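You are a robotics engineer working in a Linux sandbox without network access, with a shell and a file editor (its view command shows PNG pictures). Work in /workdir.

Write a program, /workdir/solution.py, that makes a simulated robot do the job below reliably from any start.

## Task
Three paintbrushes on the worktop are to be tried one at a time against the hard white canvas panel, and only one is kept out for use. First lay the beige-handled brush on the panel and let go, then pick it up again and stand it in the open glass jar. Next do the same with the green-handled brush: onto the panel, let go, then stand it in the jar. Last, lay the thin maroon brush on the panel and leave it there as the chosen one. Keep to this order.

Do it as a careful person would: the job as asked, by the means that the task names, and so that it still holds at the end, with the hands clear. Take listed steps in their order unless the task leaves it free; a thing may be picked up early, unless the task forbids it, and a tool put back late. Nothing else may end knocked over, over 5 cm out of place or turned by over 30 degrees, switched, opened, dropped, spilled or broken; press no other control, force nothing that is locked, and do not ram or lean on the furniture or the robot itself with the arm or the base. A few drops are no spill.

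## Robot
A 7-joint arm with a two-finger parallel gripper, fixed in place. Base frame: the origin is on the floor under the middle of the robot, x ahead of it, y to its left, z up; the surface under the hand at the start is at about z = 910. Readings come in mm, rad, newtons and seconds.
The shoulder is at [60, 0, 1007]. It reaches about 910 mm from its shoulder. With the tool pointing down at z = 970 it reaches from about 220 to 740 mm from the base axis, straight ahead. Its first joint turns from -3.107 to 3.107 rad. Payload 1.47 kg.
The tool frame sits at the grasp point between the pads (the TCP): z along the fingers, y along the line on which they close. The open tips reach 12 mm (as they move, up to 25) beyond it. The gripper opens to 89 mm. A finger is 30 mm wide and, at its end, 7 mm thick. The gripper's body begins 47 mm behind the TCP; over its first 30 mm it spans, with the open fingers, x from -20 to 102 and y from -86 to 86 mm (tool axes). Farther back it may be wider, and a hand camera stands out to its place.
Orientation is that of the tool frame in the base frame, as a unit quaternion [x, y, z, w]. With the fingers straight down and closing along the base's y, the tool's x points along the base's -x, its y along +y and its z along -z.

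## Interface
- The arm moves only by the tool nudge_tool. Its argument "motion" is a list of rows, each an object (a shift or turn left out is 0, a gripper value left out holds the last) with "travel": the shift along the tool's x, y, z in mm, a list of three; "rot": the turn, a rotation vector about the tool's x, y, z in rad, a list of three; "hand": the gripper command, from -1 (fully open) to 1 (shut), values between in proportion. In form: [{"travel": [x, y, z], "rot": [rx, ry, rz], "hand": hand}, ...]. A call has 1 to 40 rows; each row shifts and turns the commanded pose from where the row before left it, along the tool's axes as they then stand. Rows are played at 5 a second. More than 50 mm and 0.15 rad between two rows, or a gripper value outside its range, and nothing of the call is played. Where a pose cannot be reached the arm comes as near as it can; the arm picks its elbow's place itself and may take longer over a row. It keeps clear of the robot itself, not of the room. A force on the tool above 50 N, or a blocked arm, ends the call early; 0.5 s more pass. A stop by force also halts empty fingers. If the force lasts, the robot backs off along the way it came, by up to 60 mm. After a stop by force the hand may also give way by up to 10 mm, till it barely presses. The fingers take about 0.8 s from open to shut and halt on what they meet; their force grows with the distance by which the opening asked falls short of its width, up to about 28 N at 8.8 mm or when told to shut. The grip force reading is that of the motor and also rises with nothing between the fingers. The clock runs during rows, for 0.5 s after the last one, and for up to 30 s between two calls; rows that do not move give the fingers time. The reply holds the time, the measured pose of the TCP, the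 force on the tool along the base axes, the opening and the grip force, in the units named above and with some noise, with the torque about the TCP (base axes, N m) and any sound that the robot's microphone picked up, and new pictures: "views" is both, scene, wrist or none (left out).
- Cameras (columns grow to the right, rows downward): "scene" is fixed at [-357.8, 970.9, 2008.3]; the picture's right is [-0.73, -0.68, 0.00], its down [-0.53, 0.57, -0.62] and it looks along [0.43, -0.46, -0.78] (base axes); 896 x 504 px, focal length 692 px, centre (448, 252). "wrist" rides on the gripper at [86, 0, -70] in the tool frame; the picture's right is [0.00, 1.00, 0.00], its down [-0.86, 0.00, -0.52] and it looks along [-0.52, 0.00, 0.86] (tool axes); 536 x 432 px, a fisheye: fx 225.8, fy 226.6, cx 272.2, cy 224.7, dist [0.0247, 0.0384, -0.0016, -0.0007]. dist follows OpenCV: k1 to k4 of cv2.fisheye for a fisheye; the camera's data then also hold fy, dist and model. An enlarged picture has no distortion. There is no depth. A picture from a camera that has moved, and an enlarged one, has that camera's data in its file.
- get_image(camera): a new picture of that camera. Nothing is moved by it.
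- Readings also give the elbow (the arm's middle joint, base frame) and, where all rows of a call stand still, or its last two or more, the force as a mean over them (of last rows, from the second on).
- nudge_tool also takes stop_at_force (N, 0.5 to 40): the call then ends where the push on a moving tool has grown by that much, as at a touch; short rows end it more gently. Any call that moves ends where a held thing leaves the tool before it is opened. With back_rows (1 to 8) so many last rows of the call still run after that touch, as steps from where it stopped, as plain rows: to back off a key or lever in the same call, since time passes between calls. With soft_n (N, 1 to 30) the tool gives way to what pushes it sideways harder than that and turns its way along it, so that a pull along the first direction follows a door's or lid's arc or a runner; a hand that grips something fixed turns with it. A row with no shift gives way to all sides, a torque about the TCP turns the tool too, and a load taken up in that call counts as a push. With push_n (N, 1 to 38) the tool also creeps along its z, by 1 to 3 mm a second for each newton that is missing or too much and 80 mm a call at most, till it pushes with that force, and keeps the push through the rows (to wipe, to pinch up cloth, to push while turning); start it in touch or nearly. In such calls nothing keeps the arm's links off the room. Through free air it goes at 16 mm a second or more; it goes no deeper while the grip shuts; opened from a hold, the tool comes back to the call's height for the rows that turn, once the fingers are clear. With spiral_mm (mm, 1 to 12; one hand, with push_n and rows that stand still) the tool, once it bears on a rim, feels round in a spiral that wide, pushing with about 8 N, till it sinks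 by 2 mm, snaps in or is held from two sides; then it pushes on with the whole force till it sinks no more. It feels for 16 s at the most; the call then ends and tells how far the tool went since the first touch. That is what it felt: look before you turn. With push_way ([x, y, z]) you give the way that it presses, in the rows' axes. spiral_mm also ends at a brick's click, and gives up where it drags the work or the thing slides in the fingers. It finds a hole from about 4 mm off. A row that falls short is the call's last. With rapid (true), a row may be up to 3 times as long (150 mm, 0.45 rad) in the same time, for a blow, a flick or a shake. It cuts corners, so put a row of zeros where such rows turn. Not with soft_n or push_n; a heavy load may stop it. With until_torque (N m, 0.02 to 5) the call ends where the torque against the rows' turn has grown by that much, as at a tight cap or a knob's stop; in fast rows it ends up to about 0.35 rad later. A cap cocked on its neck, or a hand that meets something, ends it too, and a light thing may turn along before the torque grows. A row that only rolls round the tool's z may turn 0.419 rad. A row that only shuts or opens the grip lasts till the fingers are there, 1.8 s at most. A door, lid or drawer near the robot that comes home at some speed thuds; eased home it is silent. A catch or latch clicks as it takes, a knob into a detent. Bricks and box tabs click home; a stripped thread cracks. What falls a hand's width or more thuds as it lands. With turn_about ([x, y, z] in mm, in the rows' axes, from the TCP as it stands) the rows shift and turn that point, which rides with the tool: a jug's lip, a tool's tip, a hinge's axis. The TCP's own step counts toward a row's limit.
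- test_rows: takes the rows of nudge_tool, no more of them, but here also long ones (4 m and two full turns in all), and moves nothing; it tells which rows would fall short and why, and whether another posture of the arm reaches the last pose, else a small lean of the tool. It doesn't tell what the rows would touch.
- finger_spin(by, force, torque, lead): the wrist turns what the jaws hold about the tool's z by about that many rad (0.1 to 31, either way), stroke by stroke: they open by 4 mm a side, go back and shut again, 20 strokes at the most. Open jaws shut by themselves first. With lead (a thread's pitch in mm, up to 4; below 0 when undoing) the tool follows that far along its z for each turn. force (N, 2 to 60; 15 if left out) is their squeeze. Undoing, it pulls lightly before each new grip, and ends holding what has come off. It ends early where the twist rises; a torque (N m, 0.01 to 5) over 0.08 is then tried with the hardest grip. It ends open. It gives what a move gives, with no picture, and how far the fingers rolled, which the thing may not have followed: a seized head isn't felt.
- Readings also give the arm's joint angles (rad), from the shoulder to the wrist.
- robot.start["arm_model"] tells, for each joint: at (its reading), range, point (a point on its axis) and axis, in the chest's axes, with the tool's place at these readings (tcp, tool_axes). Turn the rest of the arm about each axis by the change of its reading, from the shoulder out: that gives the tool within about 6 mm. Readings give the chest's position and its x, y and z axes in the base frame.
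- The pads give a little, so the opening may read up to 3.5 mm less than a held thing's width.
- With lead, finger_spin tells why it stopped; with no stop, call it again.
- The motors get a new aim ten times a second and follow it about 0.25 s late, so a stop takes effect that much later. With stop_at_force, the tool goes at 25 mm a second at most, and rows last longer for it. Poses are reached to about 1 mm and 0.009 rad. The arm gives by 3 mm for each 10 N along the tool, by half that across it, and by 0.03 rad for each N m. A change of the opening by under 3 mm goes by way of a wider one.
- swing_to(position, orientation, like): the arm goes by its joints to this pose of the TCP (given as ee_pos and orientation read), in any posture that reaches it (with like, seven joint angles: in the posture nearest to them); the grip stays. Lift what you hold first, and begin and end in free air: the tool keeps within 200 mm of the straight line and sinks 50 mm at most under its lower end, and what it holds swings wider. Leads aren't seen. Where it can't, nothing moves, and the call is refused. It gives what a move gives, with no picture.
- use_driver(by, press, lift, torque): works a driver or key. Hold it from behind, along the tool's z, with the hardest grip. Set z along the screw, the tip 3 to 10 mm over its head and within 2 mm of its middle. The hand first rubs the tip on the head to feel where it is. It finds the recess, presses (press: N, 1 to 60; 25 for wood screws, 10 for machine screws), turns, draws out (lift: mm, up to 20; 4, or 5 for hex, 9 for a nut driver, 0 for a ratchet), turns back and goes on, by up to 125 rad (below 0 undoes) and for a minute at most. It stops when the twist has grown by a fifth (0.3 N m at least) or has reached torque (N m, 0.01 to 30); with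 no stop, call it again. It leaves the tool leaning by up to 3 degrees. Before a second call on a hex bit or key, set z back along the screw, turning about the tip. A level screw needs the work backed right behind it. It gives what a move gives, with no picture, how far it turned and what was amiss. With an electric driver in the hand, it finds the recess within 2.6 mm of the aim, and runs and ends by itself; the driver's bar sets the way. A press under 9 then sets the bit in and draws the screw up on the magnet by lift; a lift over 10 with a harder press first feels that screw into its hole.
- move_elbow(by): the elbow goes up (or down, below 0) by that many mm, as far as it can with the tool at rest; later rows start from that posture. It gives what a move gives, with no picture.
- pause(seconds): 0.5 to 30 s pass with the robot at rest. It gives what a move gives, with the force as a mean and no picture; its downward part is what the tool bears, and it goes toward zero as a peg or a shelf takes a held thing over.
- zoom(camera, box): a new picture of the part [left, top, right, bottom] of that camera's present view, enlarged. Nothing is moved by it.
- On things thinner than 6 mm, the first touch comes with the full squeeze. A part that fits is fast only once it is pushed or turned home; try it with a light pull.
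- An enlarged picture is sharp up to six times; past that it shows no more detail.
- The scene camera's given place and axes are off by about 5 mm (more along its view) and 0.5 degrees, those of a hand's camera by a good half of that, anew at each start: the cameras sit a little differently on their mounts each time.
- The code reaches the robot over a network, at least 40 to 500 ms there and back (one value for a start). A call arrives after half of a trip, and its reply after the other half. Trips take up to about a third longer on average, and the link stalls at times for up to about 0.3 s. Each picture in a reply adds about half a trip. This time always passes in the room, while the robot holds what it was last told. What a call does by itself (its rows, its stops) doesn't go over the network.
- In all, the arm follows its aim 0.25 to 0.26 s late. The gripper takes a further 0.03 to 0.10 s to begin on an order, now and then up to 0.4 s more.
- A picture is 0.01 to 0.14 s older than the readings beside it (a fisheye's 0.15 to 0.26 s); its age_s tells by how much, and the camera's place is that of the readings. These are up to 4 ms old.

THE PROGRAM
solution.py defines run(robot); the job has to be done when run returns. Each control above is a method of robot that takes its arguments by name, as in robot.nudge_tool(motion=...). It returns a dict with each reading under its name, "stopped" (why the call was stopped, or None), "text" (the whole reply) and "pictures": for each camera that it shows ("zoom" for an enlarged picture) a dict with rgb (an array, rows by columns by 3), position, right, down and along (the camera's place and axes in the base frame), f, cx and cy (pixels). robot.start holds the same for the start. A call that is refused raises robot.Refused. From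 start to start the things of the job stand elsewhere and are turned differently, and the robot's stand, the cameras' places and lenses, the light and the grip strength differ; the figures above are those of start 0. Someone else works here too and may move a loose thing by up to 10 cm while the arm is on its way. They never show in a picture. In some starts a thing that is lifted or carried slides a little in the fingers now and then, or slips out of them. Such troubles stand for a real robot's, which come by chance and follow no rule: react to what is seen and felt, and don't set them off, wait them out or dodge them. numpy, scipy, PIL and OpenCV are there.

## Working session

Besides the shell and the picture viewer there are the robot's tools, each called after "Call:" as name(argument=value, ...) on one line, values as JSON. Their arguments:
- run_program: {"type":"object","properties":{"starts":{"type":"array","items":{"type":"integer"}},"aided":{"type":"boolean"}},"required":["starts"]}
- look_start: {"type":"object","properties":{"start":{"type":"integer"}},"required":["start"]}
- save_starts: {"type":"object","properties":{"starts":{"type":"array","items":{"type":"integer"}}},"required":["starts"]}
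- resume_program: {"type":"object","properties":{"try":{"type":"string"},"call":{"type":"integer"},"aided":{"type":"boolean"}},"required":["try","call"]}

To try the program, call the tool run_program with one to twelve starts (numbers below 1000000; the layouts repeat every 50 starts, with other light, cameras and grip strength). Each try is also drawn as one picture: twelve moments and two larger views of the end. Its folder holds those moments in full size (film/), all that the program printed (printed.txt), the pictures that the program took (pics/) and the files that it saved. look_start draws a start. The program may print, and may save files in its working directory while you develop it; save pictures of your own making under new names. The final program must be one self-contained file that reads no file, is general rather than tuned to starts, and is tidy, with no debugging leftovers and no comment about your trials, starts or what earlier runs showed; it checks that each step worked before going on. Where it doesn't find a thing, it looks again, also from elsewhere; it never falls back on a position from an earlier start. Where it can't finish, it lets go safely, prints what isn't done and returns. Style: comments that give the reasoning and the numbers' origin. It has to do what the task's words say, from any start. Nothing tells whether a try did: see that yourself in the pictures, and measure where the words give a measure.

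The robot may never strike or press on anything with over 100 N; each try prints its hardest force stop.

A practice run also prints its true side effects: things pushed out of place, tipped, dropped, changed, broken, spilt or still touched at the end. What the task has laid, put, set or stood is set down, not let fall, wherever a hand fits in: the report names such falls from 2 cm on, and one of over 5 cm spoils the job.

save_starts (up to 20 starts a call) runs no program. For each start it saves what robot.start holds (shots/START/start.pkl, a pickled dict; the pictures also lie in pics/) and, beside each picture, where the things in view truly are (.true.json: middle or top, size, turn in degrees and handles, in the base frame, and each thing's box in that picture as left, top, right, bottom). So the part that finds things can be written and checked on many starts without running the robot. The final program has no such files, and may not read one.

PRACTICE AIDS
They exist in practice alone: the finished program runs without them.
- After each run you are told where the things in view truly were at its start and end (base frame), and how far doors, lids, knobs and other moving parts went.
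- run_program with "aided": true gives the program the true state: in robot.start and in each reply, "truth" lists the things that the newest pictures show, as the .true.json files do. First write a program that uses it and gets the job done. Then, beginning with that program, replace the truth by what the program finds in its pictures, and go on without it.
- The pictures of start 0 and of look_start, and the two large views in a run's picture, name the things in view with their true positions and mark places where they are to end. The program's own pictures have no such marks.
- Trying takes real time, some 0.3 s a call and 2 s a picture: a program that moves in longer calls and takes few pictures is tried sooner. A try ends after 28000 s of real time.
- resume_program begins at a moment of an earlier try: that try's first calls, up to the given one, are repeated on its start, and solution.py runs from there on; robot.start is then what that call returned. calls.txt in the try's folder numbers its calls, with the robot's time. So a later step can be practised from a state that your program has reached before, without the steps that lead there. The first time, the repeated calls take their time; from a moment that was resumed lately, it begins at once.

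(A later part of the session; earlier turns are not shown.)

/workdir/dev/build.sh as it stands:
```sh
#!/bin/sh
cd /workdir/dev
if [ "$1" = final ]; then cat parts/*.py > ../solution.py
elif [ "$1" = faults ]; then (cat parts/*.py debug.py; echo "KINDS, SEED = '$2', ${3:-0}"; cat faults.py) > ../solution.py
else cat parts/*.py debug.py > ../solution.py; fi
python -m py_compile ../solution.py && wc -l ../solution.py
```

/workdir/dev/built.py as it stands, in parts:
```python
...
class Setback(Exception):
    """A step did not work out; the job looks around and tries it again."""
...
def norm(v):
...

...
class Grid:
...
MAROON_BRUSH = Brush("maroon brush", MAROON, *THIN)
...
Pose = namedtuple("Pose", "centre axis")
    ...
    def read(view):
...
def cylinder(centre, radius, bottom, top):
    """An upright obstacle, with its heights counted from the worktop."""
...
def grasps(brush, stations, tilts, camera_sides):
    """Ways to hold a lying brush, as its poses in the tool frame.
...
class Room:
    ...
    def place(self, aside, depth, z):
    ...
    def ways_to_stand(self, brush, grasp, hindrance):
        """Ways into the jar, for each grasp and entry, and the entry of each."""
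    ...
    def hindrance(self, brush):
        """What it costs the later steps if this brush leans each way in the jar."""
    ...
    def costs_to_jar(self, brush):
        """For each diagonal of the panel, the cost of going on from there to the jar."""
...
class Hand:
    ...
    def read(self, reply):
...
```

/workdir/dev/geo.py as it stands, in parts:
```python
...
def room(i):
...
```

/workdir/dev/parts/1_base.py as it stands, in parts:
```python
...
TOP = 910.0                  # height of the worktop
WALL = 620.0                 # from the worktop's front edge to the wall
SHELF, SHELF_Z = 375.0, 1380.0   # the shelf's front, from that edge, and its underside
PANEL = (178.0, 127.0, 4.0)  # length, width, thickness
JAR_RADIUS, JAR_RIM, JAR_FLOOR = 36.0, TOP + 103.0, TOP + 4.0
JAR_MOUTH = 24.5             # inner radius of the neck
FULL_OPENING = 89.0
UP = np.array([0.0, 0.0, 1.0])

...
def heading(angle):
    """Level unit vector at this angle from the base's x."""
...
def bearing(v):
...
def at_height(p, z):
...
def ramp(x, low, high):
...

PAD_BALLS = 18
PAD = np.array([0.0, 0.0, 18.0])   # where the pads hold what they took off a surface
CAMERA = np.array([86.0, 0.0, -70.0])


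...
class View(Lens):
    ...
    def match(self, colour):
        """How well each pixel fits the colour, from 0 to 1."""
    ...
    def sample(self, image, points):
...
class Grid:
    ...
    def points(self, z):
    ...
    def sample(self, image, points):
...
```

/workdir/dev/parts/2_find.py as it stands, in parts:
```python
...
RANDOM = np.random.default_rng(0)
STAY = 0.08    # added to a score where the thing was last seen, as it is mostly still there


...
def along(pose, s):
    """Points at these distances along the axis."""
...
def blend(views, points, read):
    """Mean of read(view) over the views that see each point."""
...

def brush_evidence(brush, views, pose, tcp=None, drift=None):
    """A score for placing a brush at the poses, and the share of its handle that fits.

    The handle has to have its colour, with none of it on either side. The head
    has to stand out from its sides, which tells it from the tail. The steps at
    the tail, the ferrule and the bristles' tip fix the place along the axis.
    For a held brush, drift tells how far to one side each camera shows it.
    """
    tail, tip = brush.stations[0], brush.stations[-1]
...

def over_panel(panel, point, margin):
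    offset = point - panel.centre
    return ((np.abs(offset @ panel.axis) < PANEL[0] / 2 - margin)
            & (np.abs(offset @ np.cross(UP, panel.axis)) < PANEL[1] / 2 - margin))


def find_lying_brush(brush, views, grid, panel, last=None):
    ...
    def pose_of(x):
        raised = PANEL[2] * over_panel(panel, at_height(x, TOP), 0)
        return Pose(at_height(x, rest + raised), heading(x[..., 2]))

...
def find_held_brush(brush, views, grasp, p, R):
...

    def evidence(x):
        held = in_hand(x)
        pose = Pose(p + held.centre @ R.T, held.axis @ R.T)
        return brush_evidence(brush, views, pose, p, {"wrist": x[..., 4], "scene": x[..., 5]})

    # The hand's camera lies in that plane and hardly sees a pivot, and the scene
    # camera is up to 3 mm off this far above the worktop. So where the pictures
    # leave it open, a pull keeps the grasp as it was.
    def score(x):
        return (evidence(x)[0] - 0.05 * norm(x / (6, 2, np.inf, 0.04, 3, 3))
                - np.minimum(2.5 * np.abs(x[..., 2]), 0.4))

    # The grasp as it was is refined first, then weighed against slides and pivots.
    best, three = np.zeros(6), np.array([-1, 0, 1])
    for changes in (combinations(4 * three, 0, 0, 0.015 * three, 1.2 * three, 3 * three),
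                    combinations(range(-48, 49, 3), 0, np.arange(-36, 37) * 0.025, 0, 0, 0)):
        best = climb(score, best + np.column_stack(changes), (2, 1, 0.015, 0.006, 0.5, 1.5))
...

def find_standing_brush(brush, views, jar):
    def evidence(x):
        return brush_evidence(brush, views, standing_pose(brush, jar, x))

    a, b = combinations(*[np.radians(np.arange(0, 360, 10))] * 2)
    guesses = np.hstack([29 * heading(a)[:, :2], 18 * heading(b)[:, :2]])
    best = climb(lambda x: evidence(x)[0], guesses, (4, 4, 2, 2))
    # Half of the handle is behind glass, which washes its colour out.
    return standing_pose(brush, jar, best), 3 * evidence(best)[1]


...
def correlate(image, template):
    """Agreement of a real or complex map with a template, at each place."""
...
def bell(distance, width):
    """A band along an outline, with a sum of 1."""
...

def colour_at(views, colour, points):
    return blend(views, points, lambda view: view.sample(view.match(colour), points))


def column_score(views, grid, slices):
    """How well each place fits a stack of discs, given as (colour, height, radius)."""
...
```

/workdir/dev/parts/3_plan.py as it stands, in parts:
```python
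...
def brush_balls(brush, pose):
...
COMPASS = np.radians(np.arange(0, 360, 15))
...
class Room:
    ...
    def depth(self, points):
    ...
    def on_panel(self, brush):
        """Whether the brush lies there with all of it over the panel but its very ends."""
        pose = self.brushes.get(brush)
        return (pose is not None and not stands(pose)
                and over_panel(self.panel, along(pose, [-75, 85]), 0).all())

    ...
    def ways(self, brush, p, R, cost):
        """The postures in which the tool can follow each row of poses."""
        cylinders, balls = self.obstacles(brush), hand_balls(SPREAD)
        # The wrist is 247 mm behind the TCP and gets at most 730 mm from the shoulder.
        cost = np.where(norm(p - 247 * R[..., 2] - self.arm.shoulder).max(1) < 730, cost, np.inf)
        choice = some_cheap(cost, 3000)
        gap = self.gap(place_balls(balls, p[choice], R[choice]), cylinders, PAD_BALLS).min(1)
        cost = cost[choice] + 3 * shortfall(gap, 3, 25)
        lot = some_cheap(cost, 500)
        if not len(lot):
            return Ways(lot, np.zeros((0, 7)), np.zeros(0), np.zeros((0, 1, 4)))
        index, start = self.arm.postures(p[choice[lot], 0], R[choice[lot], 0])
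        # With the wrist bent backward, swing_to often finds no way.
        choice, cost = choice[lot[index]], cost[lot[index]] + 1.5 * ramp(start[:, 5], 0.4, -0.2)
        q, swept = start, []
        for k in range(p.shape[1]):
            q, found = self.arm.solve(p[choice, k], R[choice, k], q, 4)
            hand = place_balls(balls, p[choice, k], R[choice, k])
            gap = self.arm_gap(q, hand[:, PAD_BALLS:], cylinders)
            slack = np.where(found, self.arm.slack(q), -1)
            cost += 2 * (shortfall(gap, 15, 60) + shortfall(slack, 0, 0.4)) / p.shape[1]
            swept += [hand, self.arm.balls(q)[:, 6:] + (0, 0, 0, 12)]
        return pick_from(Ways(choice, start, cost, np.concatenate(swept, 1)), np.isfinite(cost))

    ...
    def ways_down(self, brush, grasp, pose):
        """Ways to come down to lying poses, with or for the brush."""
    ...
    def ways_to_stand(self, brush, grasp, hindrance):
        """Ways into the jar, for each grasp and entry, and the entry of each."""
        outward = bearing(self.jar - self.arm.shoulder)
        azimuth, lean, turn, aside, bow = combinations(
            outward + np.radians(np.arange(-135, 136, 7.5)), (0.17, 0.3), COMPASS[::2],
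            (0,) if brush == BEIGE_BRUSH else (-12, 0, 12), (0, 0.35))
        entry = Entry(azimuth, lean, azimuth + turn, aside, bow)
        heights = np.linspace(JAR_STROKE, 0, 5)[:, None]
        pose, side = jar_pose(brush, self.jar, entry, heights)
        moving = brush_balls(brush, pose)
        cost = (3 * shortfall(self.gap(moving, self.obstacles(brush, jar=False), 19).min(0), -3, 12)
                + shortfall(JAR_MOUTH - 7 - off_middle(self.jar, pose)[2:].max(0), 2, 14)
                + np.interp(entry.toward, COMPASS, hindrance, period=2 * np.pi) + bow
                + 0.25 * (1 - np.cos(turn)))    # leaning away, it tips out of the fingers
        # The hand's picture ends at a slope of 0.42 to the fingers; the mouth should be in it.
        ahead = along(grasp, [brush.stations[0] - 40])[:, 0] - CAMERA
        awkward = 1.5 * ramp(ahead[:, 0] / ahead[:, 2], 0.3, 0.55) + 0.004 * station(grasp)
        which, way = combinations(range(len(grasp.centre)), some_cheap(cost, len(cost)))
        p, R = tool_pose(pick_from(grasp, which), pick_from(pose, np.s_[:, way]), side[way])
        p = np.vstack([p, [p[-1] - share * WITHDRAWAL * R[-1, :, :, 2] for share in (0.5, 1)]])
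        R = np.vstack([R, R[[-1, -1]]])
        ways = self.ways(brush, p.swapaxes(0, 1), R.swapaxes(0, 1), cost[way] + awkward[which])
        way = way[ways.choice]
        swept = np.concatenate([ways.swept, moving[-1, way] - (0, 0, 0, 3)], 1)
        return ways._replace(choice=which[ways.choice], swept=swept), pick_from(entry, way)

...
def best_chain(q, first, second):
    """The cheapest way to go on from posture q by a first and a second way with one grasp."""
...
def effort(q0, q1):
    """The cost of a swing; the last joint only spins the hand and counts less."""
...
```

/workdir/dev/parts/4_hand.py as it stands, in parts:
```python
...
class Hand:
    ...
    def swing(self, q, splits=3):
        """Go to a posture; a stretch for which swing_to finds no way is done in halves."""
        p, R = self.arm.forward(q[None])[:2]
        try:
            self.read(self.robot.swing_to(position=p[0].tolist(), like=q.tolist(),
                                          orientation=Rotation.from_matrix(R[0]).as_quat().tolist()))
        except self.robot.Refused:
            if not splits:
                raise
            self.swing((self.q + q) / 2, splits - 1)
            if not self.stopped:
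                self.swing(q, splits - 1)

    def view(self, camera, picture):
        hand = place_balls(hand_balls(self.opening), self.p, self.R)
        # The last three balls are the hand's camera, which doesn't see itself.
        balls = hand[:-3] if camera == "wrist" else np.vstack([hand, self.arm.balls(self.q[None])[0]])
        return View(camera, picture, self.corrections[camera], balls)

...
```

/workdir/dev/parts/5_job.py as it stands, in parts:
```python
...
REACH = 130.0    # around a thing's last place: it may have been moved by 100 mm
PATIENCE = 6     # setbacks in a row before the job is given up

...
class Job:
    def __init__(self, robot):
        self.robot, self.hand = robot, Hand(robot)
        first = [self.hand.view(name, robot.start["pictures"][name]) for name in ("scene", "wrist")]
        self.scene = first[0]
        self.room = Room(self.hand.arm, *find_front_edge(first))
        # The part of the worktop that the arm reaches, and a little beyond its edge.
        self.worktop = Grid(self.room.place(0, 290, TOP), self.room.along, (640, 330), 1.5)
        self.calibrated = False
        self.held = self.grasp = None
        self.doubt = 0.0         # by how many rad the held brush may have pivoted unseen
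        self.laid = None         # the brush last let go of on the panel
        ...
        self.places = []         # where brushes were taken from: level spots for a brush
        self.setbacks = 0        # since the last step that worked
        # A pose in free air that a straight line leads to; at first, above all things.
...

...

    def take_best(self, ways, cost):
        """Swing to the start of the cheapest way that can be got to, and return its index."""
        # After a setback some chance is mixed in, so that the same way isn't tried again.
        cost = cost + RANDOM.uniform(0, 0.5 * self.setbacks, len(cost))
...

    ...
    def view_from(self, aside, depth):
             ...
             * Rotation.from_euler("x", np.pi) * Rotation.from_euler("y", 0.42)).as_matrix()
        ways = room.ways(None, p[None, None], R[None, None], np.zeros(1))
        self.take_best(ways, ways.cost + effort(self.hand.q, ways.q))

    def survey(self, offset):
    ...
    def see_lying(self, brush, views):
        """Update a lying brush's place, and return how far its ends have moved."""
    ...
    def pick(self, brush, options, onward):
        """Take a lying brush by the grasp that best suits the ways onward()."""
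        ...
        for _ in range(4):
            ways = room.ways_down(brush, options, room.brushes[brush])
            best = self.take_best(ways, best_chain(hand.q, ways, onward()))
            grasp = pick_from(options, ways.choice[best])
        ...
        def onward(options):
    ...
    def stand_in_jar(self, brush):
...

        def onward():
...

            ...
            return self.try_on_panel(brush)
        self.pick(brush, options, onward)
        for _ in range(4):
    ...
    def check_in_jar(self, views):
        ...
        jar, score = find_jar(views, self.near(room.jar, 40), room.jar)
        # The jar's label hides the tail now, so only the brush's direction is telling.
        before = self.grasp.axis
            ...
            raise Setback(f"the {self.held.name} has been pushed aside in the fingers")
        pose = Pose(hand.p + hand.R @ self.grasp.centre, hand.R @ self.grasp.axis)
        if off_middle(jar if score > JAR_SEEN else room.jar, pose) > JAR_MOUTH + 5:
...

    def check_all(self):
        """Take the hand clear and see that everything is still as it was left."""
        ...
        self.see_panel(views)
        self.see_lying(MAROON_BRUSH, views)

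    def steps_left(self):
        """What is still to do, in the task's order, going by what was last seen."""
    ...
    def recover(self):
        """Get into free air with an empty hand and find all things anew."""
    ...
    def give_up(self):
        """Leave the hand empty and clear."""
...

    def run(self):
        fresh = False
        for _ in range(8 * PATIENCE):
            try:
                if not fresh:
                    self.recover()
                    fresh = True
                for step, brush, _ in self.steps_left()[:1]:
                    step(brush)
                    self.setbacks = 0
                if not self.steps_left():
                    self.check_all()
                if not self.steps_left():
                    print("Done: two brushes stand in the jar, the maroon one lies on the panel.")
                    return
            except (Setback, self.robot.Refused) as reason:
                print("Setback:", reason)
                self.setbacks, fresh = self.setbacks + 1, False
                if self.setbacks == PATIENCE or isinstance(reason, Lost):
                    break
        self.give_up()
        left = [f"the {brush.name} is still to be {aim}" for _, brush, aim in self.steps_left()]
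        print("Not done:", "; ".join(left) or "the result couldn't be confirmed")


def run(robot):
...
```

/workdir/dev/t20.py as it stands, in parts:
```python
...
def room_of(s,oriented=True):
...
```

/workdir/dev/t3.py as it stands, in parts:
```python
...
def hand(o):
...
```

```bash
cd /workdir/dev; python - <<'E'
p='parts/3_plan.py';s=open(p).read()
old="""                + np.interp(entry.toward, COMPASS, hindrance, period=2 * np.pi) + bow
"""
new="""                + np.interp(resting, COMPASS, hindrance, period=2 * np.pi).max(0) + bow
"""
assert old in s;s=s.replace(old,new)
old="""        moving = brush_balls(brush, pose)
"""
new=old+"""        # Tipping sideways it lands on a finger, which may drag it round toward the hand.
        resting = entry.toward + np.outer((0, 0.6, 1.2), np.sin(turn) * (np.cos(turn) < 0.4))
"""
s=s.replace(old,new);open(p,'w').write(s)

p='parts/5_job.py';s=open(p).read()
old=s[s.index("        ways = room.ways_down(brush, options, room.brushes[brush])\n        if np.isinf"):s.index("        self.pick(brush, options, onward)")]
new="""        down, into = room.ways_down(brush, options, room.brushes[brush]), onward()
        if len(into.cost) and np.isinf(best_chain(None, down, into)).all():
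            # Laying it on the panel again will turn it a better way.
            self.tried.discard(brush)
            self.laid = None
            raise Setback(f"the {brush.name} can't be taken for the jar as it lies")
"""
s=s.replace(old,new)
old=s[s.index("        # The jar's label hides the tail now"):s.index("        pose = Pose(hand.p + hand.R @ self.grasp.centre")]
s=s.replace(old,"")
old=s[s.index("    def run(self):"):s.index("        self.give_up()\n        left =")]
new='''    def run(self):
        fresh, fewest = False, np.inf
        while self.setbacks < PATIENCE:
            try:
                if not fresh:
                    self.recover()
                    fresh = True
                steps = self.steps_left()
                if len(steps) < fewest:
                    fewest, self.setbacks = len(steps), 0
                if not steps:
                    self.check_all()
                    print("Done: two brushes stand in the jar, the maroon one lies on the panel.")
                    return
                step, brush, _ = steps[0]
                step(brush)
            except (Setback, self.robot.Refused) as reason:
                print("Setback:", reason)
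                self.setbacks, fresh = self.setbacks + 1, False
                if isinstance(reason, Lost):
                    break
'''
s=s.replace(old,new)
old="""        self.see_lying(MAROON_BRUSH, views)
"""
new=old+"""        if not room.on_panel(MAROON_BRUSH):
            raise Setback("the maroon brush is no longer on the panel")
"""
s=s.replace(old,new)
s=s.replace("self.setbacks = 0        # since the last step that worked","self.setbacks = 0        # since the job last got further")
s=s.replace("PATIENCE = 6     # setbacks in a row before the job is given up","PATIENCE = 6     # setbacks without progress before the job is given up")
open(p,'w').write(s)
E
sed -n '/def stand_in_jar/,/def steps_left/p' parts/5_job.py; export OMP_NUM_THREADS=1; (python t27.py 0 1 2 3 4 5 6 7 8 9 > o1.txt & python t27.py 10 11 12 13 14 15 16 17 18 19 > o2.txt; wait); cat o1.txt o2.txt
```

```text
    def stand_in_jar(self, brush):
        """Stand a brush in the jar, let go, and see that it stands there."""
        hand, room = self.hand, self.room
        hindrance, options = room.hindrance(brush), grasps(brush, *JAR_GRASPS)

        def onward():
            return room.ways_to_stand(brush, options, hindrance)[0]

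        down, into = room.ways_down(brush, options, room.brushes[brush]), onward()
        if len(into.cost) and np.isinf(best_chain(None, down, into)).all():
            # Laying it on the panel again will turn it a better way.
            self.tried.discard(brush)
            self.laid = None
            raise Setback(f"the {brush.name} can't be taken for the jar as it lies")
        self.pick(brush, options, onward)
        for _ in range(4):
            ways, entries = room.ways_to_stand(brush, stack(self.grasp), hindrance)
            entry = pick_from(entries, self.take_best(ways, ways.cost + effort(hand.q, ways.q)))
            for height in (JAR_STROKE - 15, JAR_STROKE - 30):
                views = self.look(room.jar, 330)
                if max(self.see_held(views), self.see_jar(views)) > 20:
                    break
                self.glide(*tool_pose(self.grasp, *jar_pose(brush, room.jar, entry, height)))
            else:
                break
            self.glide(*self.refuge)
        else:
            raise Setback("the jar doesn't stay in place")
        pose, side = jar_pose(brush, room.jar, entry, 0)
        self.feel(*tool_pose(self.grasp, pose, side), -pose.axis, 25)
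        self.check_in_jar(self.look(room.jar, 240))
        self.release(pose)
        self.refuge = hand.p - WITHDRAWAL * hand.R[:, 2], hand.R
        self.glide(*self.refuge)
        self.see_standing(brush, self.look(room.jar, 240))

    def check_in_jar(self, views):
        """Before letting go: the jar hasn't gone elsewhere and the handle is in its mouth."""
        hand, room = self.hand, self.room
        jar, score = find_jar(views, self.near(room.jar, 40), room.jar)
        pose = Pose(hand.p + hand.R @ self.grasp.centre, hand.R @ self.grasp.axis)
        if off_middle(jar if score > JAR_SEEN else room.jar, pose) > JAR_MOUTH + 5:
            raise Setback(f"the {self.held.name} has missed the jar")

    def check_all(self):
        """Take the hand clear and see that everything is still as it was left."""
        room = self.room
        self.view_from(np.clip((room.jar + room.panel.centre) @ room.along / 2, -250, 250), 110)
        views = self.look(room.jar, 240)
        for brush in BRUSHES[:2]:
            self.see_standing(brush, views)
        views = self.look(room.panel.centre)
        self.see_panel(views)
        self.see_lying(MAROON_BRUSH, views)
        if not room.on_panel(MAROON_BRUSH):
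            raise Setback("the maroon brush is no longer on the panel")

    def steps_left(self):
 0  | p0.0 l0.0 p0.0 s0.2+(t35 s24 turn0) | p0.0 l0.1 p0.0 s2.4+(t35 s24 turn330) | p0.0 l0.1  44s
 1  | p0.0 l0.0 p0.0 s0.2+(t35 s24 turn30) | p0.0 l0.0 p0.0 s2.4+(t35 s24 turn30) | p0.0+ l0.0  49s
 2  | p0.0 l0.0 p0.0 s0.1(t35 s24 turn0) | p0.0+ l0.2 p0.1 s2.6+(t45 s40 turn60) | p0.0 l0.0  42s
 3  | p0.0 l0.0 p0.0 s0.1+(t35 s24 turn0) | p0.0 l0.0+ p0.0 s2.5+(t35 s24 turn30) | p0.0+ l0.0  41s
 4  | p0.0 l0.4 p0.2 s0.1+(t45 s14 turn0) | p0.0 l0.3 p0.1 s2.4+(t35 s24 turn330) | p0.1+ l0.6+  45s
 5  | p0.0 l0.0 p0.0 s0.3+(t35 s24 turn60) | p0.0 l0.0 p0.0 s2.6+(t35 s24 turn270) | p0.0 l0.3  36s
 6  | p0.0 l0.1 p0.0 s0.2(t35 s24 turn330) | p0.0 l0.1+ p0.0 s2.4(t35 s24 turn330) | p0.0 l0.0  31s
 7  | p0.0 l0.0 p0.0 s3.5+(t20 s8 turn60 bow) | p0.0+++ l0.0 p0.0 s3.7+++!(t35 s37 turn210) | p0.0++ l0.0  33s
 8  | p0.0 l0.1 p0.0 s0.2+(t35 s24 turn30) | p0.0 l0.5 p0.0 s2.4+(t35 s24 turn30) | p0.0 l0.1  27s
 9  | p0.0 l0.1 p0.0 s0.1+(t45 s14 turn0) | p0.0 l0.1+ p0.0 s2.4+(t35 s24 turn30) | p0.0 l0.1  43s
10  | p0.1++ l0.7+ p0.0+ s0.2+(t45 s27 turn300) | p0.1+ l0.7++ p0.0 s2.4+(t35 s24 turn330) | p0.0 l0.7  39s
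11  | p0.0 l0.5 p0.0 s0.3+(t35 s24 turn60) | p0.0 l0.0 p0.0 s2.6+(t35 s24 turn270) | p0.0 l0.0  45s
12  | p0.0 l0.1 p0.0 s0.2+(t35 s24 turn30) | p0.0 l0.1 p0.0 s2.4(t35 s24 turn30) | p0.2+ l0.1  43s
13  | p0.0 l0.0 p0.0 s0.2+(t35 s24 turn30) | p0.0 l0.1+ p0.0 s2.4(t35 s24 turn30) | p0.0+ l0.1  42s
14  | p0.1 l0.5 p0.0 s0.1+(t35 s24 turn0) | p0.0 l0.0 p0.0 s2.5+(t35 s24 turn330) | p0.0 l0.0  36s
15  | p0.0 l0.0 p0.0 s0.4+(t35 s24 turn60) | p0.0 l0.0 p0.0 s2.7+(t35 s24 turn270) | p0.0+ l0.0  37s
16  | p0.0 l0.0 p0.0 s0.2+(t35 s24 turn30) | p0.0 l0.0 p0.0 s2.4(t35 s24 turn30) | p0.0 l0.0  35s
17  | p0.0 l0.0 p0.0 s0.2+(t35 s24 turn30) | p0.0 l0.0 p0.0 s2.4(t35 s24 turn30) | p0.0+ l0.0  37s
18  | p0.0 l0.1 p0.0+ s0.1+(t45 s14 turn0) | p0.0 l0.1 p0.0 s2.5+(t45 s40 turn0) | p0.6 l0.1+  35s
19  | p0.0 l0.0 p0.0 s0.1+(t45 s14 turn0) | p0.0 l0.1 p0.0 s2.7+(t35 s24 turn60) | p0.0+ l0.3  43s
```

```bash
cd /workdir/dev; cat > t39.py <<'E'
from t20 import *
import re
rooms={}
for f in sorted(glob.glob('../runs/01[0-9]*/log.txt')):
    s=int(re.search(r'start(\d+)',f)[1]);k=s%50
    if k>19: continue
    if k not in rooms: rooms[k]=room_of(k)[1]
    r=rooms[k];t=open(f).read();out=''
    def first(pat): return [np.array(list(map(float,m.split())))[:2] for m in re.findall(pat+r' -?[\d.]+ \[([^\]]*)\]',t)]
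    for pat,c in (('panel',r.panel.centre),('jar',r.jar),('lying_brush beige',r.brushes[S.BEIGE_BRUSH].centre),('lying_brush green',r.brushes[S.GREEN_BRUSH].centre),('lying_brush maroo',r.brushes[S.MAROON_BRUSH].centre)):
        L=first(' '+pat)
        d=[S.norm(x-c[:2]) for x in (L[:2] if 'lying' in pat else L)]
        if max(d)>14: out+=f' {pat} {np.round(d[:8])}'
    if out: print(f[8:-8],out)
E
export OMP_NUM_THREADS=1; python t39.py
```

```text
012_start11  jar [  1.   2.   1.   1.   0.   1. 136.]
014_start102  lying_brush maroo [ 2. 81.]
015_start107  panel [3. 3. 3. 2. 6. 7. 5. 4.]
```

```bash
cd /workdir/dev; awk 'length>100 {print FILENAME":"FNR": "$0}' parts/*.py; python -m pyflakes built.py 2>&1 | head; python -c "import scipy;print(scipy.__version__)"; cat > t40.py <<'E'
from t20 import *
st,room=room_of(3);b=S.GREEN_BRUSH
o=S.grasps(b,*S.JAR_GRASPS)
arm=room.arm;old=arm.postures
arm.postures=lambda p,R:(np.zeros(0,int),np.zeros((0,7)))
print(len(room.ways_down(b,o,room.brushes[b]).cost),len(room.ways_to_stand(b,o,0*S.COMPASS)[0].cost),room.hindrance(S.BEIGE_BRUSH)[:2],room.costs_to_jar(b))
arm.postures=old
room.jar=room.place(0,615,910);print(len(room.ways_to_stand(b,o,0*S.COMPASS)[0].cost))
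room.bystanders.append(S.cylinder(room.jar,300,0,400));print(len(room.ways_to_stand(b,o,0*S.COMPASS)[0].cost),room.costs_to_jar(S.BEIGE_BRUSH))
E
OMP_NUM_THREADS=1 python t40.py
```

```text
parts/2_find.py:150:         length, width = np.abs(bar.flat @ heading(angle)), np.abs(bar.flat @ heading(angle + np.pi / 2))
parts/2_find.py:293:     dark = blend(views, points, lambda view: ramp(view.sample(view.shade.min(2), points), -0.6, -0.9))
parts/2_find.py:302:         outline = (bell(outside, 1.5) - bell(outside + 6, 1.5)) * np.sign(a - b) * np.exp(2j * angle)
parts/2_find.py:343:         score = score * correlate(colour_at(views, colour, grid.points(TOP + height)), disc / disc.sum())
parts/3_plan.py:81:     axis = heading(bearing(panel.axis) + np.array([corner, -corner, np.pi + corner, np.pi - corner]))
parts/3_plan.py:320:                 good &= self.depth(tcp).min((1, 2)) > min(60, self.depth(first), self.depth(last)) - 20
parts/4_hand.py:48:                                           orientation=Rotation.from_matrix(R[0]).as_quat().tolist()))
parts/4_hand.py:59:         balls = hand[:-3] if camera == "wrist" else np.vstack([hand, self.arm.balls(self.q[None])[0]])
parts/5_job.py:82:         """Creep on to a pose along `way`. Something has to stop the hand within `early` mm of it."""
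parts/5_job.py:267:         place = pick_from(places, which[self.take_best(ways, ways.cost + effort(self.hand.q, ways.q))])
python3.13: No module named pyflakes
1.16.1
0 0 [0. 0.] [20. 20. 20. 20.]
377
0 [20. 20. 20. 20.]
```

```bash
cd /workdir/dev; cp -r parts parts_v2; python - <<'E'
def edit(p,pairs):
    s=open(p).read()
    for a,b in pairs:
        assert a in s,(p,a)
        s=s.replace(a,b)
    open(p,'w').write(s)
edit('parts/1_base.py',[
("""SHELF, SHELF_Z = 375.0, 1380.0   # the shelf's front, from that edge, and its underside
""","""SHELF = 375.0                # from that edge to the front of the shelf above
SHELF_Z = 1380.0             # height of the shelf's underside
"""),
("""JAR_RADIUS, JAR_RIM, JAR_FLOOR = 36.0, TOP + 103.0, TOP + 4.0
JAR_MOUTH = 24.5             # inner radius of the neck
FULL_OPENING = 89.0
""","""JAR_RADIUS = 36.0            # of its body, outside
JAR_MOUTH = 24.5             # radius of its neck, inside
JAR_RIM, JAR_FLOOR = TOP + 103.0, TOP + 4.0
FULL_OPENING = 89.0
"""),
("""PAD_BALLS = 18
PAD = np.array([0.0, 0.0, 18.0])   # where the pads hold what they took off a surface
CAMERA = np.array([86.0, 0.0, -70.0])
""","""PAD_BALLS = 18                         # how many of the balls are the pads
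PAD = np.array([0.0, 0.0, 18.0])       # where the pads hold what they took off a surface
CAMERA = np.array([86.0, 0.0, -70.0])  # the hand's camera, in the tool frame
"""),
])
edit('parts/2_find.py',[
("""        length, width = np.abs(bar.flat @ heading(angle)), np.abs(bar.flat @ heading(angle + np.pi / 2))
""","""        length, width = (np.abs(bar.flat @ heading(way)) for way in (angle, angle + np.pi / 2))
"""),
("""    dark = blend(views, points, lambda view: ramp(view.sample(view.shade.min(2), points), -0.6, -0.9))
""","""    # The hand's shadow takes up to 0.6 off the white; anything darker isn't the canvas.
    dark = blend(views, points,
                 lambda view: ramp(view.sample(view.shade.min(2), points), -0.6, -0.9))
"""),
("""        outline = (bell(outside, 1.5) - bell(outside + 6, 1.5)) * np.sign(a - b) * np.exp(2j * angle)
""","""        normal = np.sign(a - b) * np.exp(2j * angle)
        outline = (bell(outside, 1.5) - bell(outside + 6, 1.5)) * normal
"""),
("""        score = score * correlate(colour_at(views, colour, grid.points(TOP + height)), disc / disc.sum())
""","""        level = colour_at(views, colour, grid.points(TOP + height))
        score = score * correlate(level, disc / disc.sum())
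"""),
("""    # leave it open, a pull keeps the grasp as it was.
""","""    # leave it open, a pull keeps the grasp as it was. It takes a knock to pivot a
    # brush, but then any angle is as likely, so that part of the pull is capped.
"""),
("""STAY = 0.08    # added to a score where the thing was last seen, as it is mostly still there
""","""# Added to a score where the thing was last seen, as it is mostly still there. It
# is half of the least score that counts as a sighting, so it can't make one alone.
STAY = 0.08
"""),
("""def colour_at(views, colour, points):
    return blend(views, points, lambda view: view.sample(view.match(colour), points))


""",""),
("""def brush_evidence(""","""def colour_at(views, colour, points):
    return blend(views, points, lambda view: view.sample(view.match(colour), points))


def brush_evidence("""),
("""def over_panel(panel, point, margin):
    offset = point - panel.centre
    return ((np.abs(offset @ panel.axis) < PANEL[0] / 2 - margin)
            & (np.abs(offset @ np.cross(UP, panel.axis)) < PANEL[1] / 2 - margin))
""","""def over_panel(panel, point):
    offset = point - panel.centre
    return ((np.abs(offset @ panel.axis) < PANEL[0] / 2)
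            & (np.abs(offset @ np.cross(UP, panel.axis)) < PANEL[1] / 2))
"""),
("over_panel(panel, at_height(x, TOP), 0)","over_panel(panel, at_height(x, TOP))"),
("""def find_standing_brush(brush, views, jar):
""","""def find_standing_brush(brush, views, jar):
    \"\"\"A brush that leans in the jar, its tail against the wall and its handle on the rim.\"\"\"
"""),
])
edit('parts/3_plan.py',[
("""    axis = heading(bearing(panel.axis) + np.array([corner, -corner, np.pi + corner, np.pi - corner]))
    shift = max(brush.stations[-1] - 104, 0)
""","""    turns = np.array([corner, -corner, np.pi + corner, np.pi - corner])
    axis = heading(bearing(panel.axis) + turns)
    shift = max(brush.stations[-1] - 104, 0)    # the tip ends 5 mm short of the corner
"""),
("""                good &= self.depth(tcp).min((1, 2)) > min(60, self.depth(first), self.depth(last)) - 20
""","""                inside = min(60, self.depth(first), self.depth(last)) - 20
                good &= self.depth(tcp).min((1, 2)) > inside
"""),
("along(pose, [-75, 85]), 0).all())","along(pose, [-75, 85])).all())"),
("""        # With the wrist bent backward, swing_to often finds no way.
""","""        # A wrist bent backward is a long swing from the other postures, so it costs extra.
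"""),
])
edit('parts/4_hand.py',[
("""        try:
            self.read(self.robot.swing_to(position=p[0].tolist(), like=q.tolist(),
                                          orientation=Rotation.from_matrix(R[0]).as_quat().tolist()))
""","""        quaternion = Rotation.from_matrix(R[0]).as_quat()
        try:
            self.read(self.robot.swing_to(position=p[0].tolist(), orientation=quaternion.tolist(),
                                          like=q.tolist()))
"""),
("""        # The last three balls are the hand's camera, which doesn't see itself.
        balls = hand[:-3] if camera == "wrist" else np.vstack([hand, self.arm.balls(self.q[None])[0]])
""","""        if camera == "wrist":
            balls = hand[:-3]    # the last three are this camera itself
        else:
            balls = np.vstack([hand, self.arm.balls(self.q[None])[0]])
"""),
])
edit('parts/5_job.py',[
('''"""Creep on to a pose along `way`. Something has to stop the hand within `early` mm of it."""''','''"""Creep along `way` to a pose; a touch has to come at most `early` mm before it."""'''),
("""    def take_best(self, ways, cost):
        \"\"\"Swing to the start of the cheapest way that can be got to, and return its index.\"\"\"
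""","""    def take_best(self, ways, cost=None):
        \"\"\"Swing to the start of the cheapest way that can be got to, and return its index.\"\"\"
        if cost is None:
            cost = ways.cost + effort(self.hand.q, ways.q)
"""),
("self.take_best(ways, ways.cost + effort(self.hand.q, ways.q))","self.take_best(ways)"),
("self.take_best(ways, ways.cost + effort(hand.q, ways.q))","self.take_best(ways)"),
("""        ways = room.ways(None, p[None, None], R[None, None], np.zeros(1))
        self.take_best(ways)
""","""        self.take_best(room.ways(None, p[None, None], R[None, None], np.zeros(1)))
"""),
("""        hand, room = self.hand, self.room
        then = np""","""        room = self.room
        then = np"""),
])
E
awk 'length>100 {print FILENAME":"FNR": "$0}' parts/*.py; ./build.sh final; python - <<'E'
import ast,builtins,collections
src=open('/workdir/solution.py').read();t=ast.parse(src)
names=collections.Counter(n.id for n in ast.walk(t) if isinstance(n,ast.Name) and isinstance(n.ctx,ast.Load))+collections.Counter(n.attr for n in ast.walk(t) if isinstance(n,ast.Attribute) and isinstance(n.ctx,ast.Load))
for n in ast.walk(t):
    if isinstance(n,(ast.FunctionDef,ast.ClassDef)) and not names[n.name]: print('unused def',n.name)
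    if isinstance(n,ast.Attribute) and isinstance(n.ctx,ast.Store) and not names[n.attr]: print('unused attr',n.attr)
    if isinstance(n,ast.FunctionDef):
        loads={m.id for m in ast.walk(n) if isinstance(m,ast.Name) and isinstance(m.ctx,ast.Load)}
        for m in ast.walk(n):
            if isinstance(m,ast.Name) and isinstance(m.ctx,ast.Store) and m.id not in loads and m.id!='_': print('unused local',n.name,m.id)
        for a in n.args.args:
            if a.arg not in loads and a.arg!='self': print('unused arg',n.name,a.arg)
for n in t.body:
    if isinstance(n,ast.Assign):
        for m in ast.walk(n):
            if isinstance(m,ast.Name) and isinstance(m.ctx,ast.Store) and not names[m.id]: print('unused const',m.id)
E
./build.sh faults move
```

```text
1649 ../solution.py
unused attr force
1764 ../solution.py
```

Call:
run_program(starts=[105,107,112,113], aided=true)

```text
start 105: the program ran to its end; ended at 377 s after 287 calls; force stops 0; side effects: none; picture: runs/016_start105/film.png
truly, at the start (base frame, mm): flat paintbrush middle [93.0, 475.0, 917.0], turned 135.0 degrees; small canvas panel middle [324.0, 327.0, 912.0], turned -4.0 degrees; brush jar top [214.0, 783.0, 914.0], turned 44.0 degrees; flat paintbrush middle [212.0, 574.0, 917.0], turned 10.0 degrees; short maroon paintbrush middle [474.0, 474.0, 914.0], turned 130.0 degrees
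truly, at the end (base frame, mm): flat paintbrush middle [192.0, 789.0, 1023.0], turned 161.0 degrees; small canvas panel middle [325.0, 327.0, 912.0], turned -5.0 degrees; brush jar top [214.0, 783.0, 914.0], turned 44.0 degrees; flat paintbrush middle [232.0, 772.0, 1025.0], turned -56.0 degrees; short maroon paintbrush middle [328.0, 327.0, 918.0], turned 121.0 degrees; water mister trigger middle [458.0, 741.0, 1090.0], turned to -0.0 degrees (shut 0.0, open 20.0); water mister middle [441.0, 716.0, 1022.0], turned -125.0 degrees; glass jar middle [214.0, 783.0, 961.0], turned 44.0 degrees; mixing cup middle [498.0, 561.0, 936.0], turned 135.0 degrees
truly, parts that move: water mister trigger turns from 0 (shut) to 20 (open) degrees: -0 at the start, -0 to -0 on the way, -0 at the end; green paint pump head slides from 0 (shut) to 20 (open) mm: -0 at the start, -0 to -0 on the way, -0 at the end; tap spout turns from 0 (shut) to 60 (open) degrees: 0 at the start, 0 to 0 on the way, 0 at the end; tap lever turns from 0 (shut) to 40 (open) degrees: -0 at the start, -0 to -0 on the way, -0 at the end
180 FAULT belief moved brush [-64. -55.   0.]
241 FAULT belief moved jar [-2. 74.  0.]
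376 Done: two brushes stand in the jar, the maroon one lies on the panel.

start 107: the program ran to its end; ended at 777 s after 552 calls; force stops 0; side effects: none; picture: runs/016_start107/film.png
truly, at the start (base frame, mm): flat paintbrush middle [58.0, 444.0, 917.0], turned 176.0 degrees; small canvas panel middle [322.0, 298.0, 912.0], turned -81.0 degrees; brush jar top [459.0, 739.0, 914.0], turned -140.0 degrees; flat paintbrush middle [187.0, 569.0, 917.0], turned 135.0 degrees; short maroon paintbrush middle [459.0, 466.0, 914.0], turned 91.0 degrees; water mister middle [370.0, 646.0, 1022.0], turned -125.0 degrees; water mister trigger middle [387.0, 671.0, 1090.0], turned to -0.0 degrees (shut 0.0, open 20.0); lid middle [283.0, 778.0, 917.0], turned 135.0 degrees
truly, at the end (base frame, mm): flat paintbrush middle [336.0, 299.0, 921.0], turned 153.0 degrees; small canvas panel middle [325.0, 303.0, 912.0], turned -81.0 degrees; brush jar top [459.0, 739.0, 914.0], turned -140.0 degrees; flat paintbrush middle [187.0, 569.0, 917.0], turned 135.0 degrees; short maroon paintbrush middle [459.0, 466.0, 914.0], turned 91.0 degrees; rubber stamp middle [426.0, 108.0, 949.0], turned -45.0 degrees; ink pad middle [515.0, 203.0, 918.0], turned -45.0 degrees; water mister trigger middle [387.0, 671.0, 1090.0], turned to -0.0 degrees (shut 0.0, open 20.0); water mister middle [370.0, 646.0, 1022.0], turned -125.0 degrees; green paint pump head middle [677.0, 415.0, 1095.0], slid to -0.0 (shut 0.0, open 20.0)
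truly, parts that move: water mister trigger turns from 0 (shut) to 20 (open) degrees: -0 at the start, -0 to -0 on the way, -0 at the end; green paint pump head slides from 0 (shut) to 20 (open) mm: -0 at the start, -0 to -0 on the way, -0 at the end; top sink unit drawer slides from 0 (shut) to 475 (open) mm: 0 at the start, 0 to 0 on the way, 0 at the end
25 FAULT belief moved brush [-25. -52.   0.]
110 FAULT belief moved brush [ 46. -11.   0.]
160 Setback: the jar isn't in sight
219 FAULT belief moved brush [-50. -21.   0.]
293 Setback: the jar isn't in sight
408 Setback: the jar isn't in sight
523 Setback: the jar isn't in sight
633 Setback: the jar isn't in sight
753 Setback: the arm was stopped on its way (the arm was blocked; the commanded pose is now the measured one)
777 Not done: the beige brush is still to be stood in the jar; the green brush is still to be laid on the panel; the green brush is still to be stood in the jar; the maroon brush is still to be laid on the panel

start 112: the program ran to its end; ended at 529 s after 368 calls; force stops 0; side effects: none; picture: runs/016_start112/film.png
truly, at the start (base frame, mm): flat paintbrush middle [49.0, 452.0, 917.0], turned 138.0 degrees; small canvas panel middle [310.0, 275.0, 912.0], turned -97.0 degrees; brush jar top [187.0, 720.0, 914.0], turned -5.0 degrees; flat paintbrush middle [120.0, 537.0, 917.0], turned 143.0 degrees; short maroon paintbrush middle [474.0, 408.0, 914.0], turned 141.0 degrees; water mister trigger middle [423.0, 635.0, 1090.0], turned to -0.0 degrees (shut 0.0, open 20.0); water mister middle [405.0, 610.0, 1022.0], turned -125.0 degrees; mixing cup middle [471.0, 516.0, 936.0], turned 135.0 degrees; glass jar middle [187.0, 720.0, 961.0], turned -5.0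 degrees; green paint pump head middle [619.0, 339.0, 1095.0], slid to -0.0 (shut 0.0, open 20.0); top sink unit drawer middle [395.0, 347.0, 787.0], slid to 0.0 (shut 0.0, open 475.0); lid middle [318.0, 742.0, 917.0], turned 135.0 degrees; mixing cup middle [582.0, 479.0, 936.0], turned 135.0 degrees
truly, at the end (base frame, mm): flat paintbrush middle [177.0, 740.0, 1023.0], turned 126.0 degrees; small canvas panel middle [313.0, 279.0, 912.0], turned -98.0 degrees; brush jar top [187.0, 720.0, 914.0], turned -6.0 degrees; flat paintbrush middle [167.0, 730.0, 1024.0], turned 132.0 degrees; short maroon paintbrush middle [313.0, 280.0, 918.0], turned 137.0 degrees; water mister trigger middle [423.0, 635.0, 1090.0], turned to -0.0 degrees (shut 0.0, open 20.0); water mister middle [405.0, 610.0, 1022.0], turned -125.0 degrees; glass jar middle [187.0, 720.0, 961.0], turned -6.0 degrees; mixing cup middle [471.0, 516.0, 936.0], turned 135.0 degrees
truly, parts that move: water mister trigger turns from 0 (shut) to 20 (open) degrees: -0 at the start, -0 to -0 on the way, -0 at the end; green paint pump head slides from 0 (shut) to 20 (open) mm: -0 at the start, -0 to -0 on the way, -0 at the end; top sink unit drawer slides from 0 (shut) to 475 (open) mm: 0 at the start, 0 to 0 on the way, 0 at the end; tap spout turns from 0 (shut) to 60 (open) degrees: 0 at the start, 0 to 0 on the way, 0 at the end; second sink unit drawer slides from 0 (shut) to 475 (open) mm: 0 at the start, 0 to 0 on the way, 0 at the end; tap lever turns from 0 (shut) to 40 (open) degrees: -0 at the start, -0 to -0 on the way, -0 at the end
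115 FAULT belief moved brush [42. 26.  0.]
203 FAULT belief moved panel [ 14. -82.   0.]
241 Setback: the panel isn't in sight
293 FAULT belief moved brush [-31. -90.   0.]
527 Done: two brushes stand in the jar, the maroon one lies on the panel.

start 113: the program ran to its end; ended at 389 s after 294 calls; force stops 0; side effects: none; picture: runs/016_start113/film.png
truly, at the start (base frame, mm): flat paintbrush middle [150.0, 477.0, 917.0], turned 163.0 degrees; small canvas panel middle [356.0, 291.0, 912.0], turned -158.0 degrees; brush jar top [243.0, 752.0, 914.0], turned 30.0 degrees; flat paintbrush middle [254.0, 636.0, 917.0], turned 135.0 degrees; short maroon paintbrush middle [438.0, 577.0, 914.0], turned 128.0 degrees; water mister middle [441.0, 716.0, 1022.0], turned -125.0 degrees; water mister trigger middle [458.0, 741.0, 1090.0], turned to -0.0 degrees (shut 0.0, open 20.0); rubber stamp middle [497.0, 179.0, 949.0], turned -45.0 degrees; ink pad middle [585.0, 274.0, 918.0], turned -45.0 degrees; glass jar middle [243.0, 752.0, 961.0], turned 30.0 degrees; mixing cup middle [595.0, 659.0, 936.0], turned 135.0 degrees; green paint pump head middle [743.0, 481.0, 1095.0], slid to -0.0 (shut 0.0, open 20.0)
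truly, at the end (base frame, mm): flat paintbrush middle [223.0, 761.0, 1023.0], turned 160.0 degrees; small canvas panel middle [357.0, 295.0, 912.0], turned -157.0 degrees; brush jar top [243.0, 752.0, 914.0], turned 30.0 degrees; flat paintbrush middle [261.0, 739.0, 1026.0], turned -68.0 degrees; short maroon paintbrush middle [341.0, 305.0, 918.0], turned 148.0 degrees; water mister trigger middle [458.0, 741.0, 1090.0], turned to -0.0 degrees (shut 0.0, open 20.0); glass jar middle [243.0, 752.0, 961.0], turned 30.0 degrees; water mister middle [441.0, 716.0, 1022.0], turned -125.0 degrees
truly, parts that move: water mister trigger turns from 0 (shut) to 20 (open) degrees: -0 at the start, -0 to -0 on the way, -0 at the end; green paint pump head slides from 0 (shut) to 20 (open) mm: -0 at the start, -0 to -0 on the way, -0 at the end; top sink unit drawer slides from 0 (shut) to 475 (open) mm: 0 at the start, 0 to 0 on the way, 0 at the end; tap spout turns from 0 (shut) to 60 (open) degrees: 0 at the start, 0 to 0 on the way, 0 at the end; tap lever turns from 0 (shut) to 40 (open) degrees: -0 at the start, -0 to -0 on the way, -0 at the end; second sink unit drawer slides from 0 (shut) to 475 (open) mm: 0 at the start, 0 to 0 on the way, 0 at the end
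26 FAULT belief moved brush [-46.  19.   0.]
114 FAULT belief moved jar [-76.  10.   0.]
198 FAULT belief moved brush [-57.  46.   0.]
388 Done: two brushes stand in the jar, the maroon one lies on the panel.
```

```bash
cd /workdir; grep -B3 -E "Setback: the jar" runs/016_start107/log.txt | grep -E "look| jar " | cut -c1-100; awk '$1>735 && $1<780' runs/016_start107/log.txt | cut -c1-170 | grep -v look; tail -32 runs/016_start113/log.txt | grep -v -E "look|standing" | cut -c1-170; cd dev; python looks.py 016_start107/look10 016_start107/look17
```

```text
 159.9   look12
 159.9   jar 0.17 [459 741 910] err [0 2 0] yaw -140 tilt 0
 159.9 PRINT Setback: the jar isn't in sight
 293.1   look19
 293.1   jar 0.17 [458 738 910] err [-1 -1 0] yaw -140 tilt 0
 293.1 PRINT Setback: the jar isn't in sight
 407.9   look25
 407.9   jar 0.16 [462 742 910] err [3 3 0] yaw -140 tilt 0
 407.9 PRINT Setback: the jar isn't in sight
 522.9   look31
 522.9   jar 0.12 [456 738 910] err [-3 -1 0] yaw -140 tilt 0
 522.9 PRINT Setback: the jar isn't in sight
 632.7   look37
 632.7   jar 0.17 [460 742 910] err [1 3 0] yaw -140 tilt 0
 632.7 PRINT Setback: the jar isn't in sight
 741.0   nudge [324.5 310.5 942.3] F [-1.2 -0.5 0.3] open 32.3 0.1 stopped in row 13: TOUCH
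 745.0   nudge [325.3 310.3 942.7] F [0.3 -0.8 2.3] open 13.6 23.0 
 748.9   held_brush beige 0.85 station 7 (slid 1) pivot 0.0 yaw 155 tilt 0 err [-1 1 2] yaw 154 tilt 24 TRUE-in-hand [6.3 0.0 25.7]
 753.4   swing [337 496 1144] [0.6 0.5 0.6 1.0 0.1 1.7 2.0] dq 1.68 the arm was blocked; the commanded pose is now the measured one
 753.4 PRINT Setback: the arm was stopped on its way (the arm was blocked; the commanded pose is now the measured one)
 753.4 GIVE_UP
 753.4 PUT_ASIDE
 755.8   swing [324 306 1031] [0.1 -0.5 0.8 2.2 -0.0 1.2 1.3]  
 756.8   held_brush beige 0.85 station 7 (slid 0) pivot -0.2 yaw 153 tilt 0 err [-1 1 2] yaw 153 tilt 24 TRUE-in-hand [6.5 0.2 26.0]
 767.6   nudge [323.8 306.3 942.4] F [0.1 0.6 0.5] open 13.6 22.9 stopped in row 11: TOUCH
 769.6   nudge [323.8 306.4 942.4] F [0.0 0.0 -0.4] open 31.7 0.1 
 775.9   swing [274 275 1195] [0.0 -0.9 0.5 2.1 0.5 1.4 -0.4]  
 777.0 PRINT Not done: the beige brush is still to be stood in the jar; the green brush is still to be laid on the panel; the green brush is still to be stood in the jar;
 332.3   nudge [271.8 683.4 1126.0] F [0.3 -0.5 -0.3] open 31.4 0.1 
 335.8   swing [309 617 1161] [1.3 0.4 -0.4 1.2 0.5 1.2 2.1]  
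 337.1   swing [434 575 1025] [1.1 0.7 -0.2 1.0 0.1 1.3 1.9]  
 338.2   lying_brush maroo 0.73 [436 578 914] yaw 127 tilt 0 err [-2 1 0] yaw 128 tilt 1
 341.6   lying_brush maroo 0.71 [437 577 914] yaw 128 tilt 0 err [-1 -0 0] yaw 128 tilt 1
 349.7   nudge [435.0 575.5 936.2] F [0.5 0.1 0.7] open 31.9 0.1 stopped in row 12: TOUCH
 353.9   nudge [434.9 575.9 935.6] F [-1.5 -0.2 0.6] open 8.6 26.5 
 357.9   held_brush maroo 0.75 station 22 (slid -21) pivot 1.1 yaw 126 tilt -1 err [12 -17 -0] yaw 128 tilt 18 TRUE-in-hand [1.1 -0.3 21.8]
 361.3   swing [338 303 1030] [1.0 -0.2 -0.2 2.1 -0.0 1.3 1.4]  
 362.4   held_brush maroo 0.71 station 20 (slid 1) pivot 1.4 yaw 146 tilt -1 err [16 -11 2] yaw 148 tilt 28 TRUE-in-hand [1.2 -0.2 21.4]
 362.4   panel 0.37 [357 292 914] yaw -158 err [2 0 2] yaw -158 tilt 0
 366.8   held_brush maroo 0.69 station 22 (slid -1) pivot -1.0 yaw 148 tilt 1 err [18 -11 1] yaw 150 tilt 28 TRUE-in-hand [1.1 0.6 21.5]
 366.8   panel 0.31 [356 290 914] yaw -159 err [1 -2 2] yaw -158 tilt 0
 375.9   nudge [338.4 302.4 939.6] F [-0.8 -1.3 0.5] open 8.6 25.8 stopped in row 13: TOUCH
 378.2   nudge [338.6 302.5 939.5] F [0.1 -0.1 0.7] open 32.6 0.1 
 382.2   panel 0.34 [358 295 914] yaw -157 err [1 -0 2] yaw -157 tilt 0
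 382.2   lying_brush maroo 0.81 [339 306 918] yaw 148 tilt 0 err [-2 1 0] yaw 148 tilt 40
 382.2 CHECK_ALL
 386.8   swing [230 454 1195] [1.1 -0.3 0.1 1.8 -0.1 1.2 0.3]  
 387.9   panel 0.36 [358 294 914] yaw -157 err [1 -1 2] yaw -157 tilt 0
 387.9   lying_brush maroo 0.71 [339 307 918] yaw 148 tilt 0 err [-2 2 0] yaw 148 tilt 40
 387.9 PRINT Done: two brushes stand in the jar, the maroon one lies on the panel.
```

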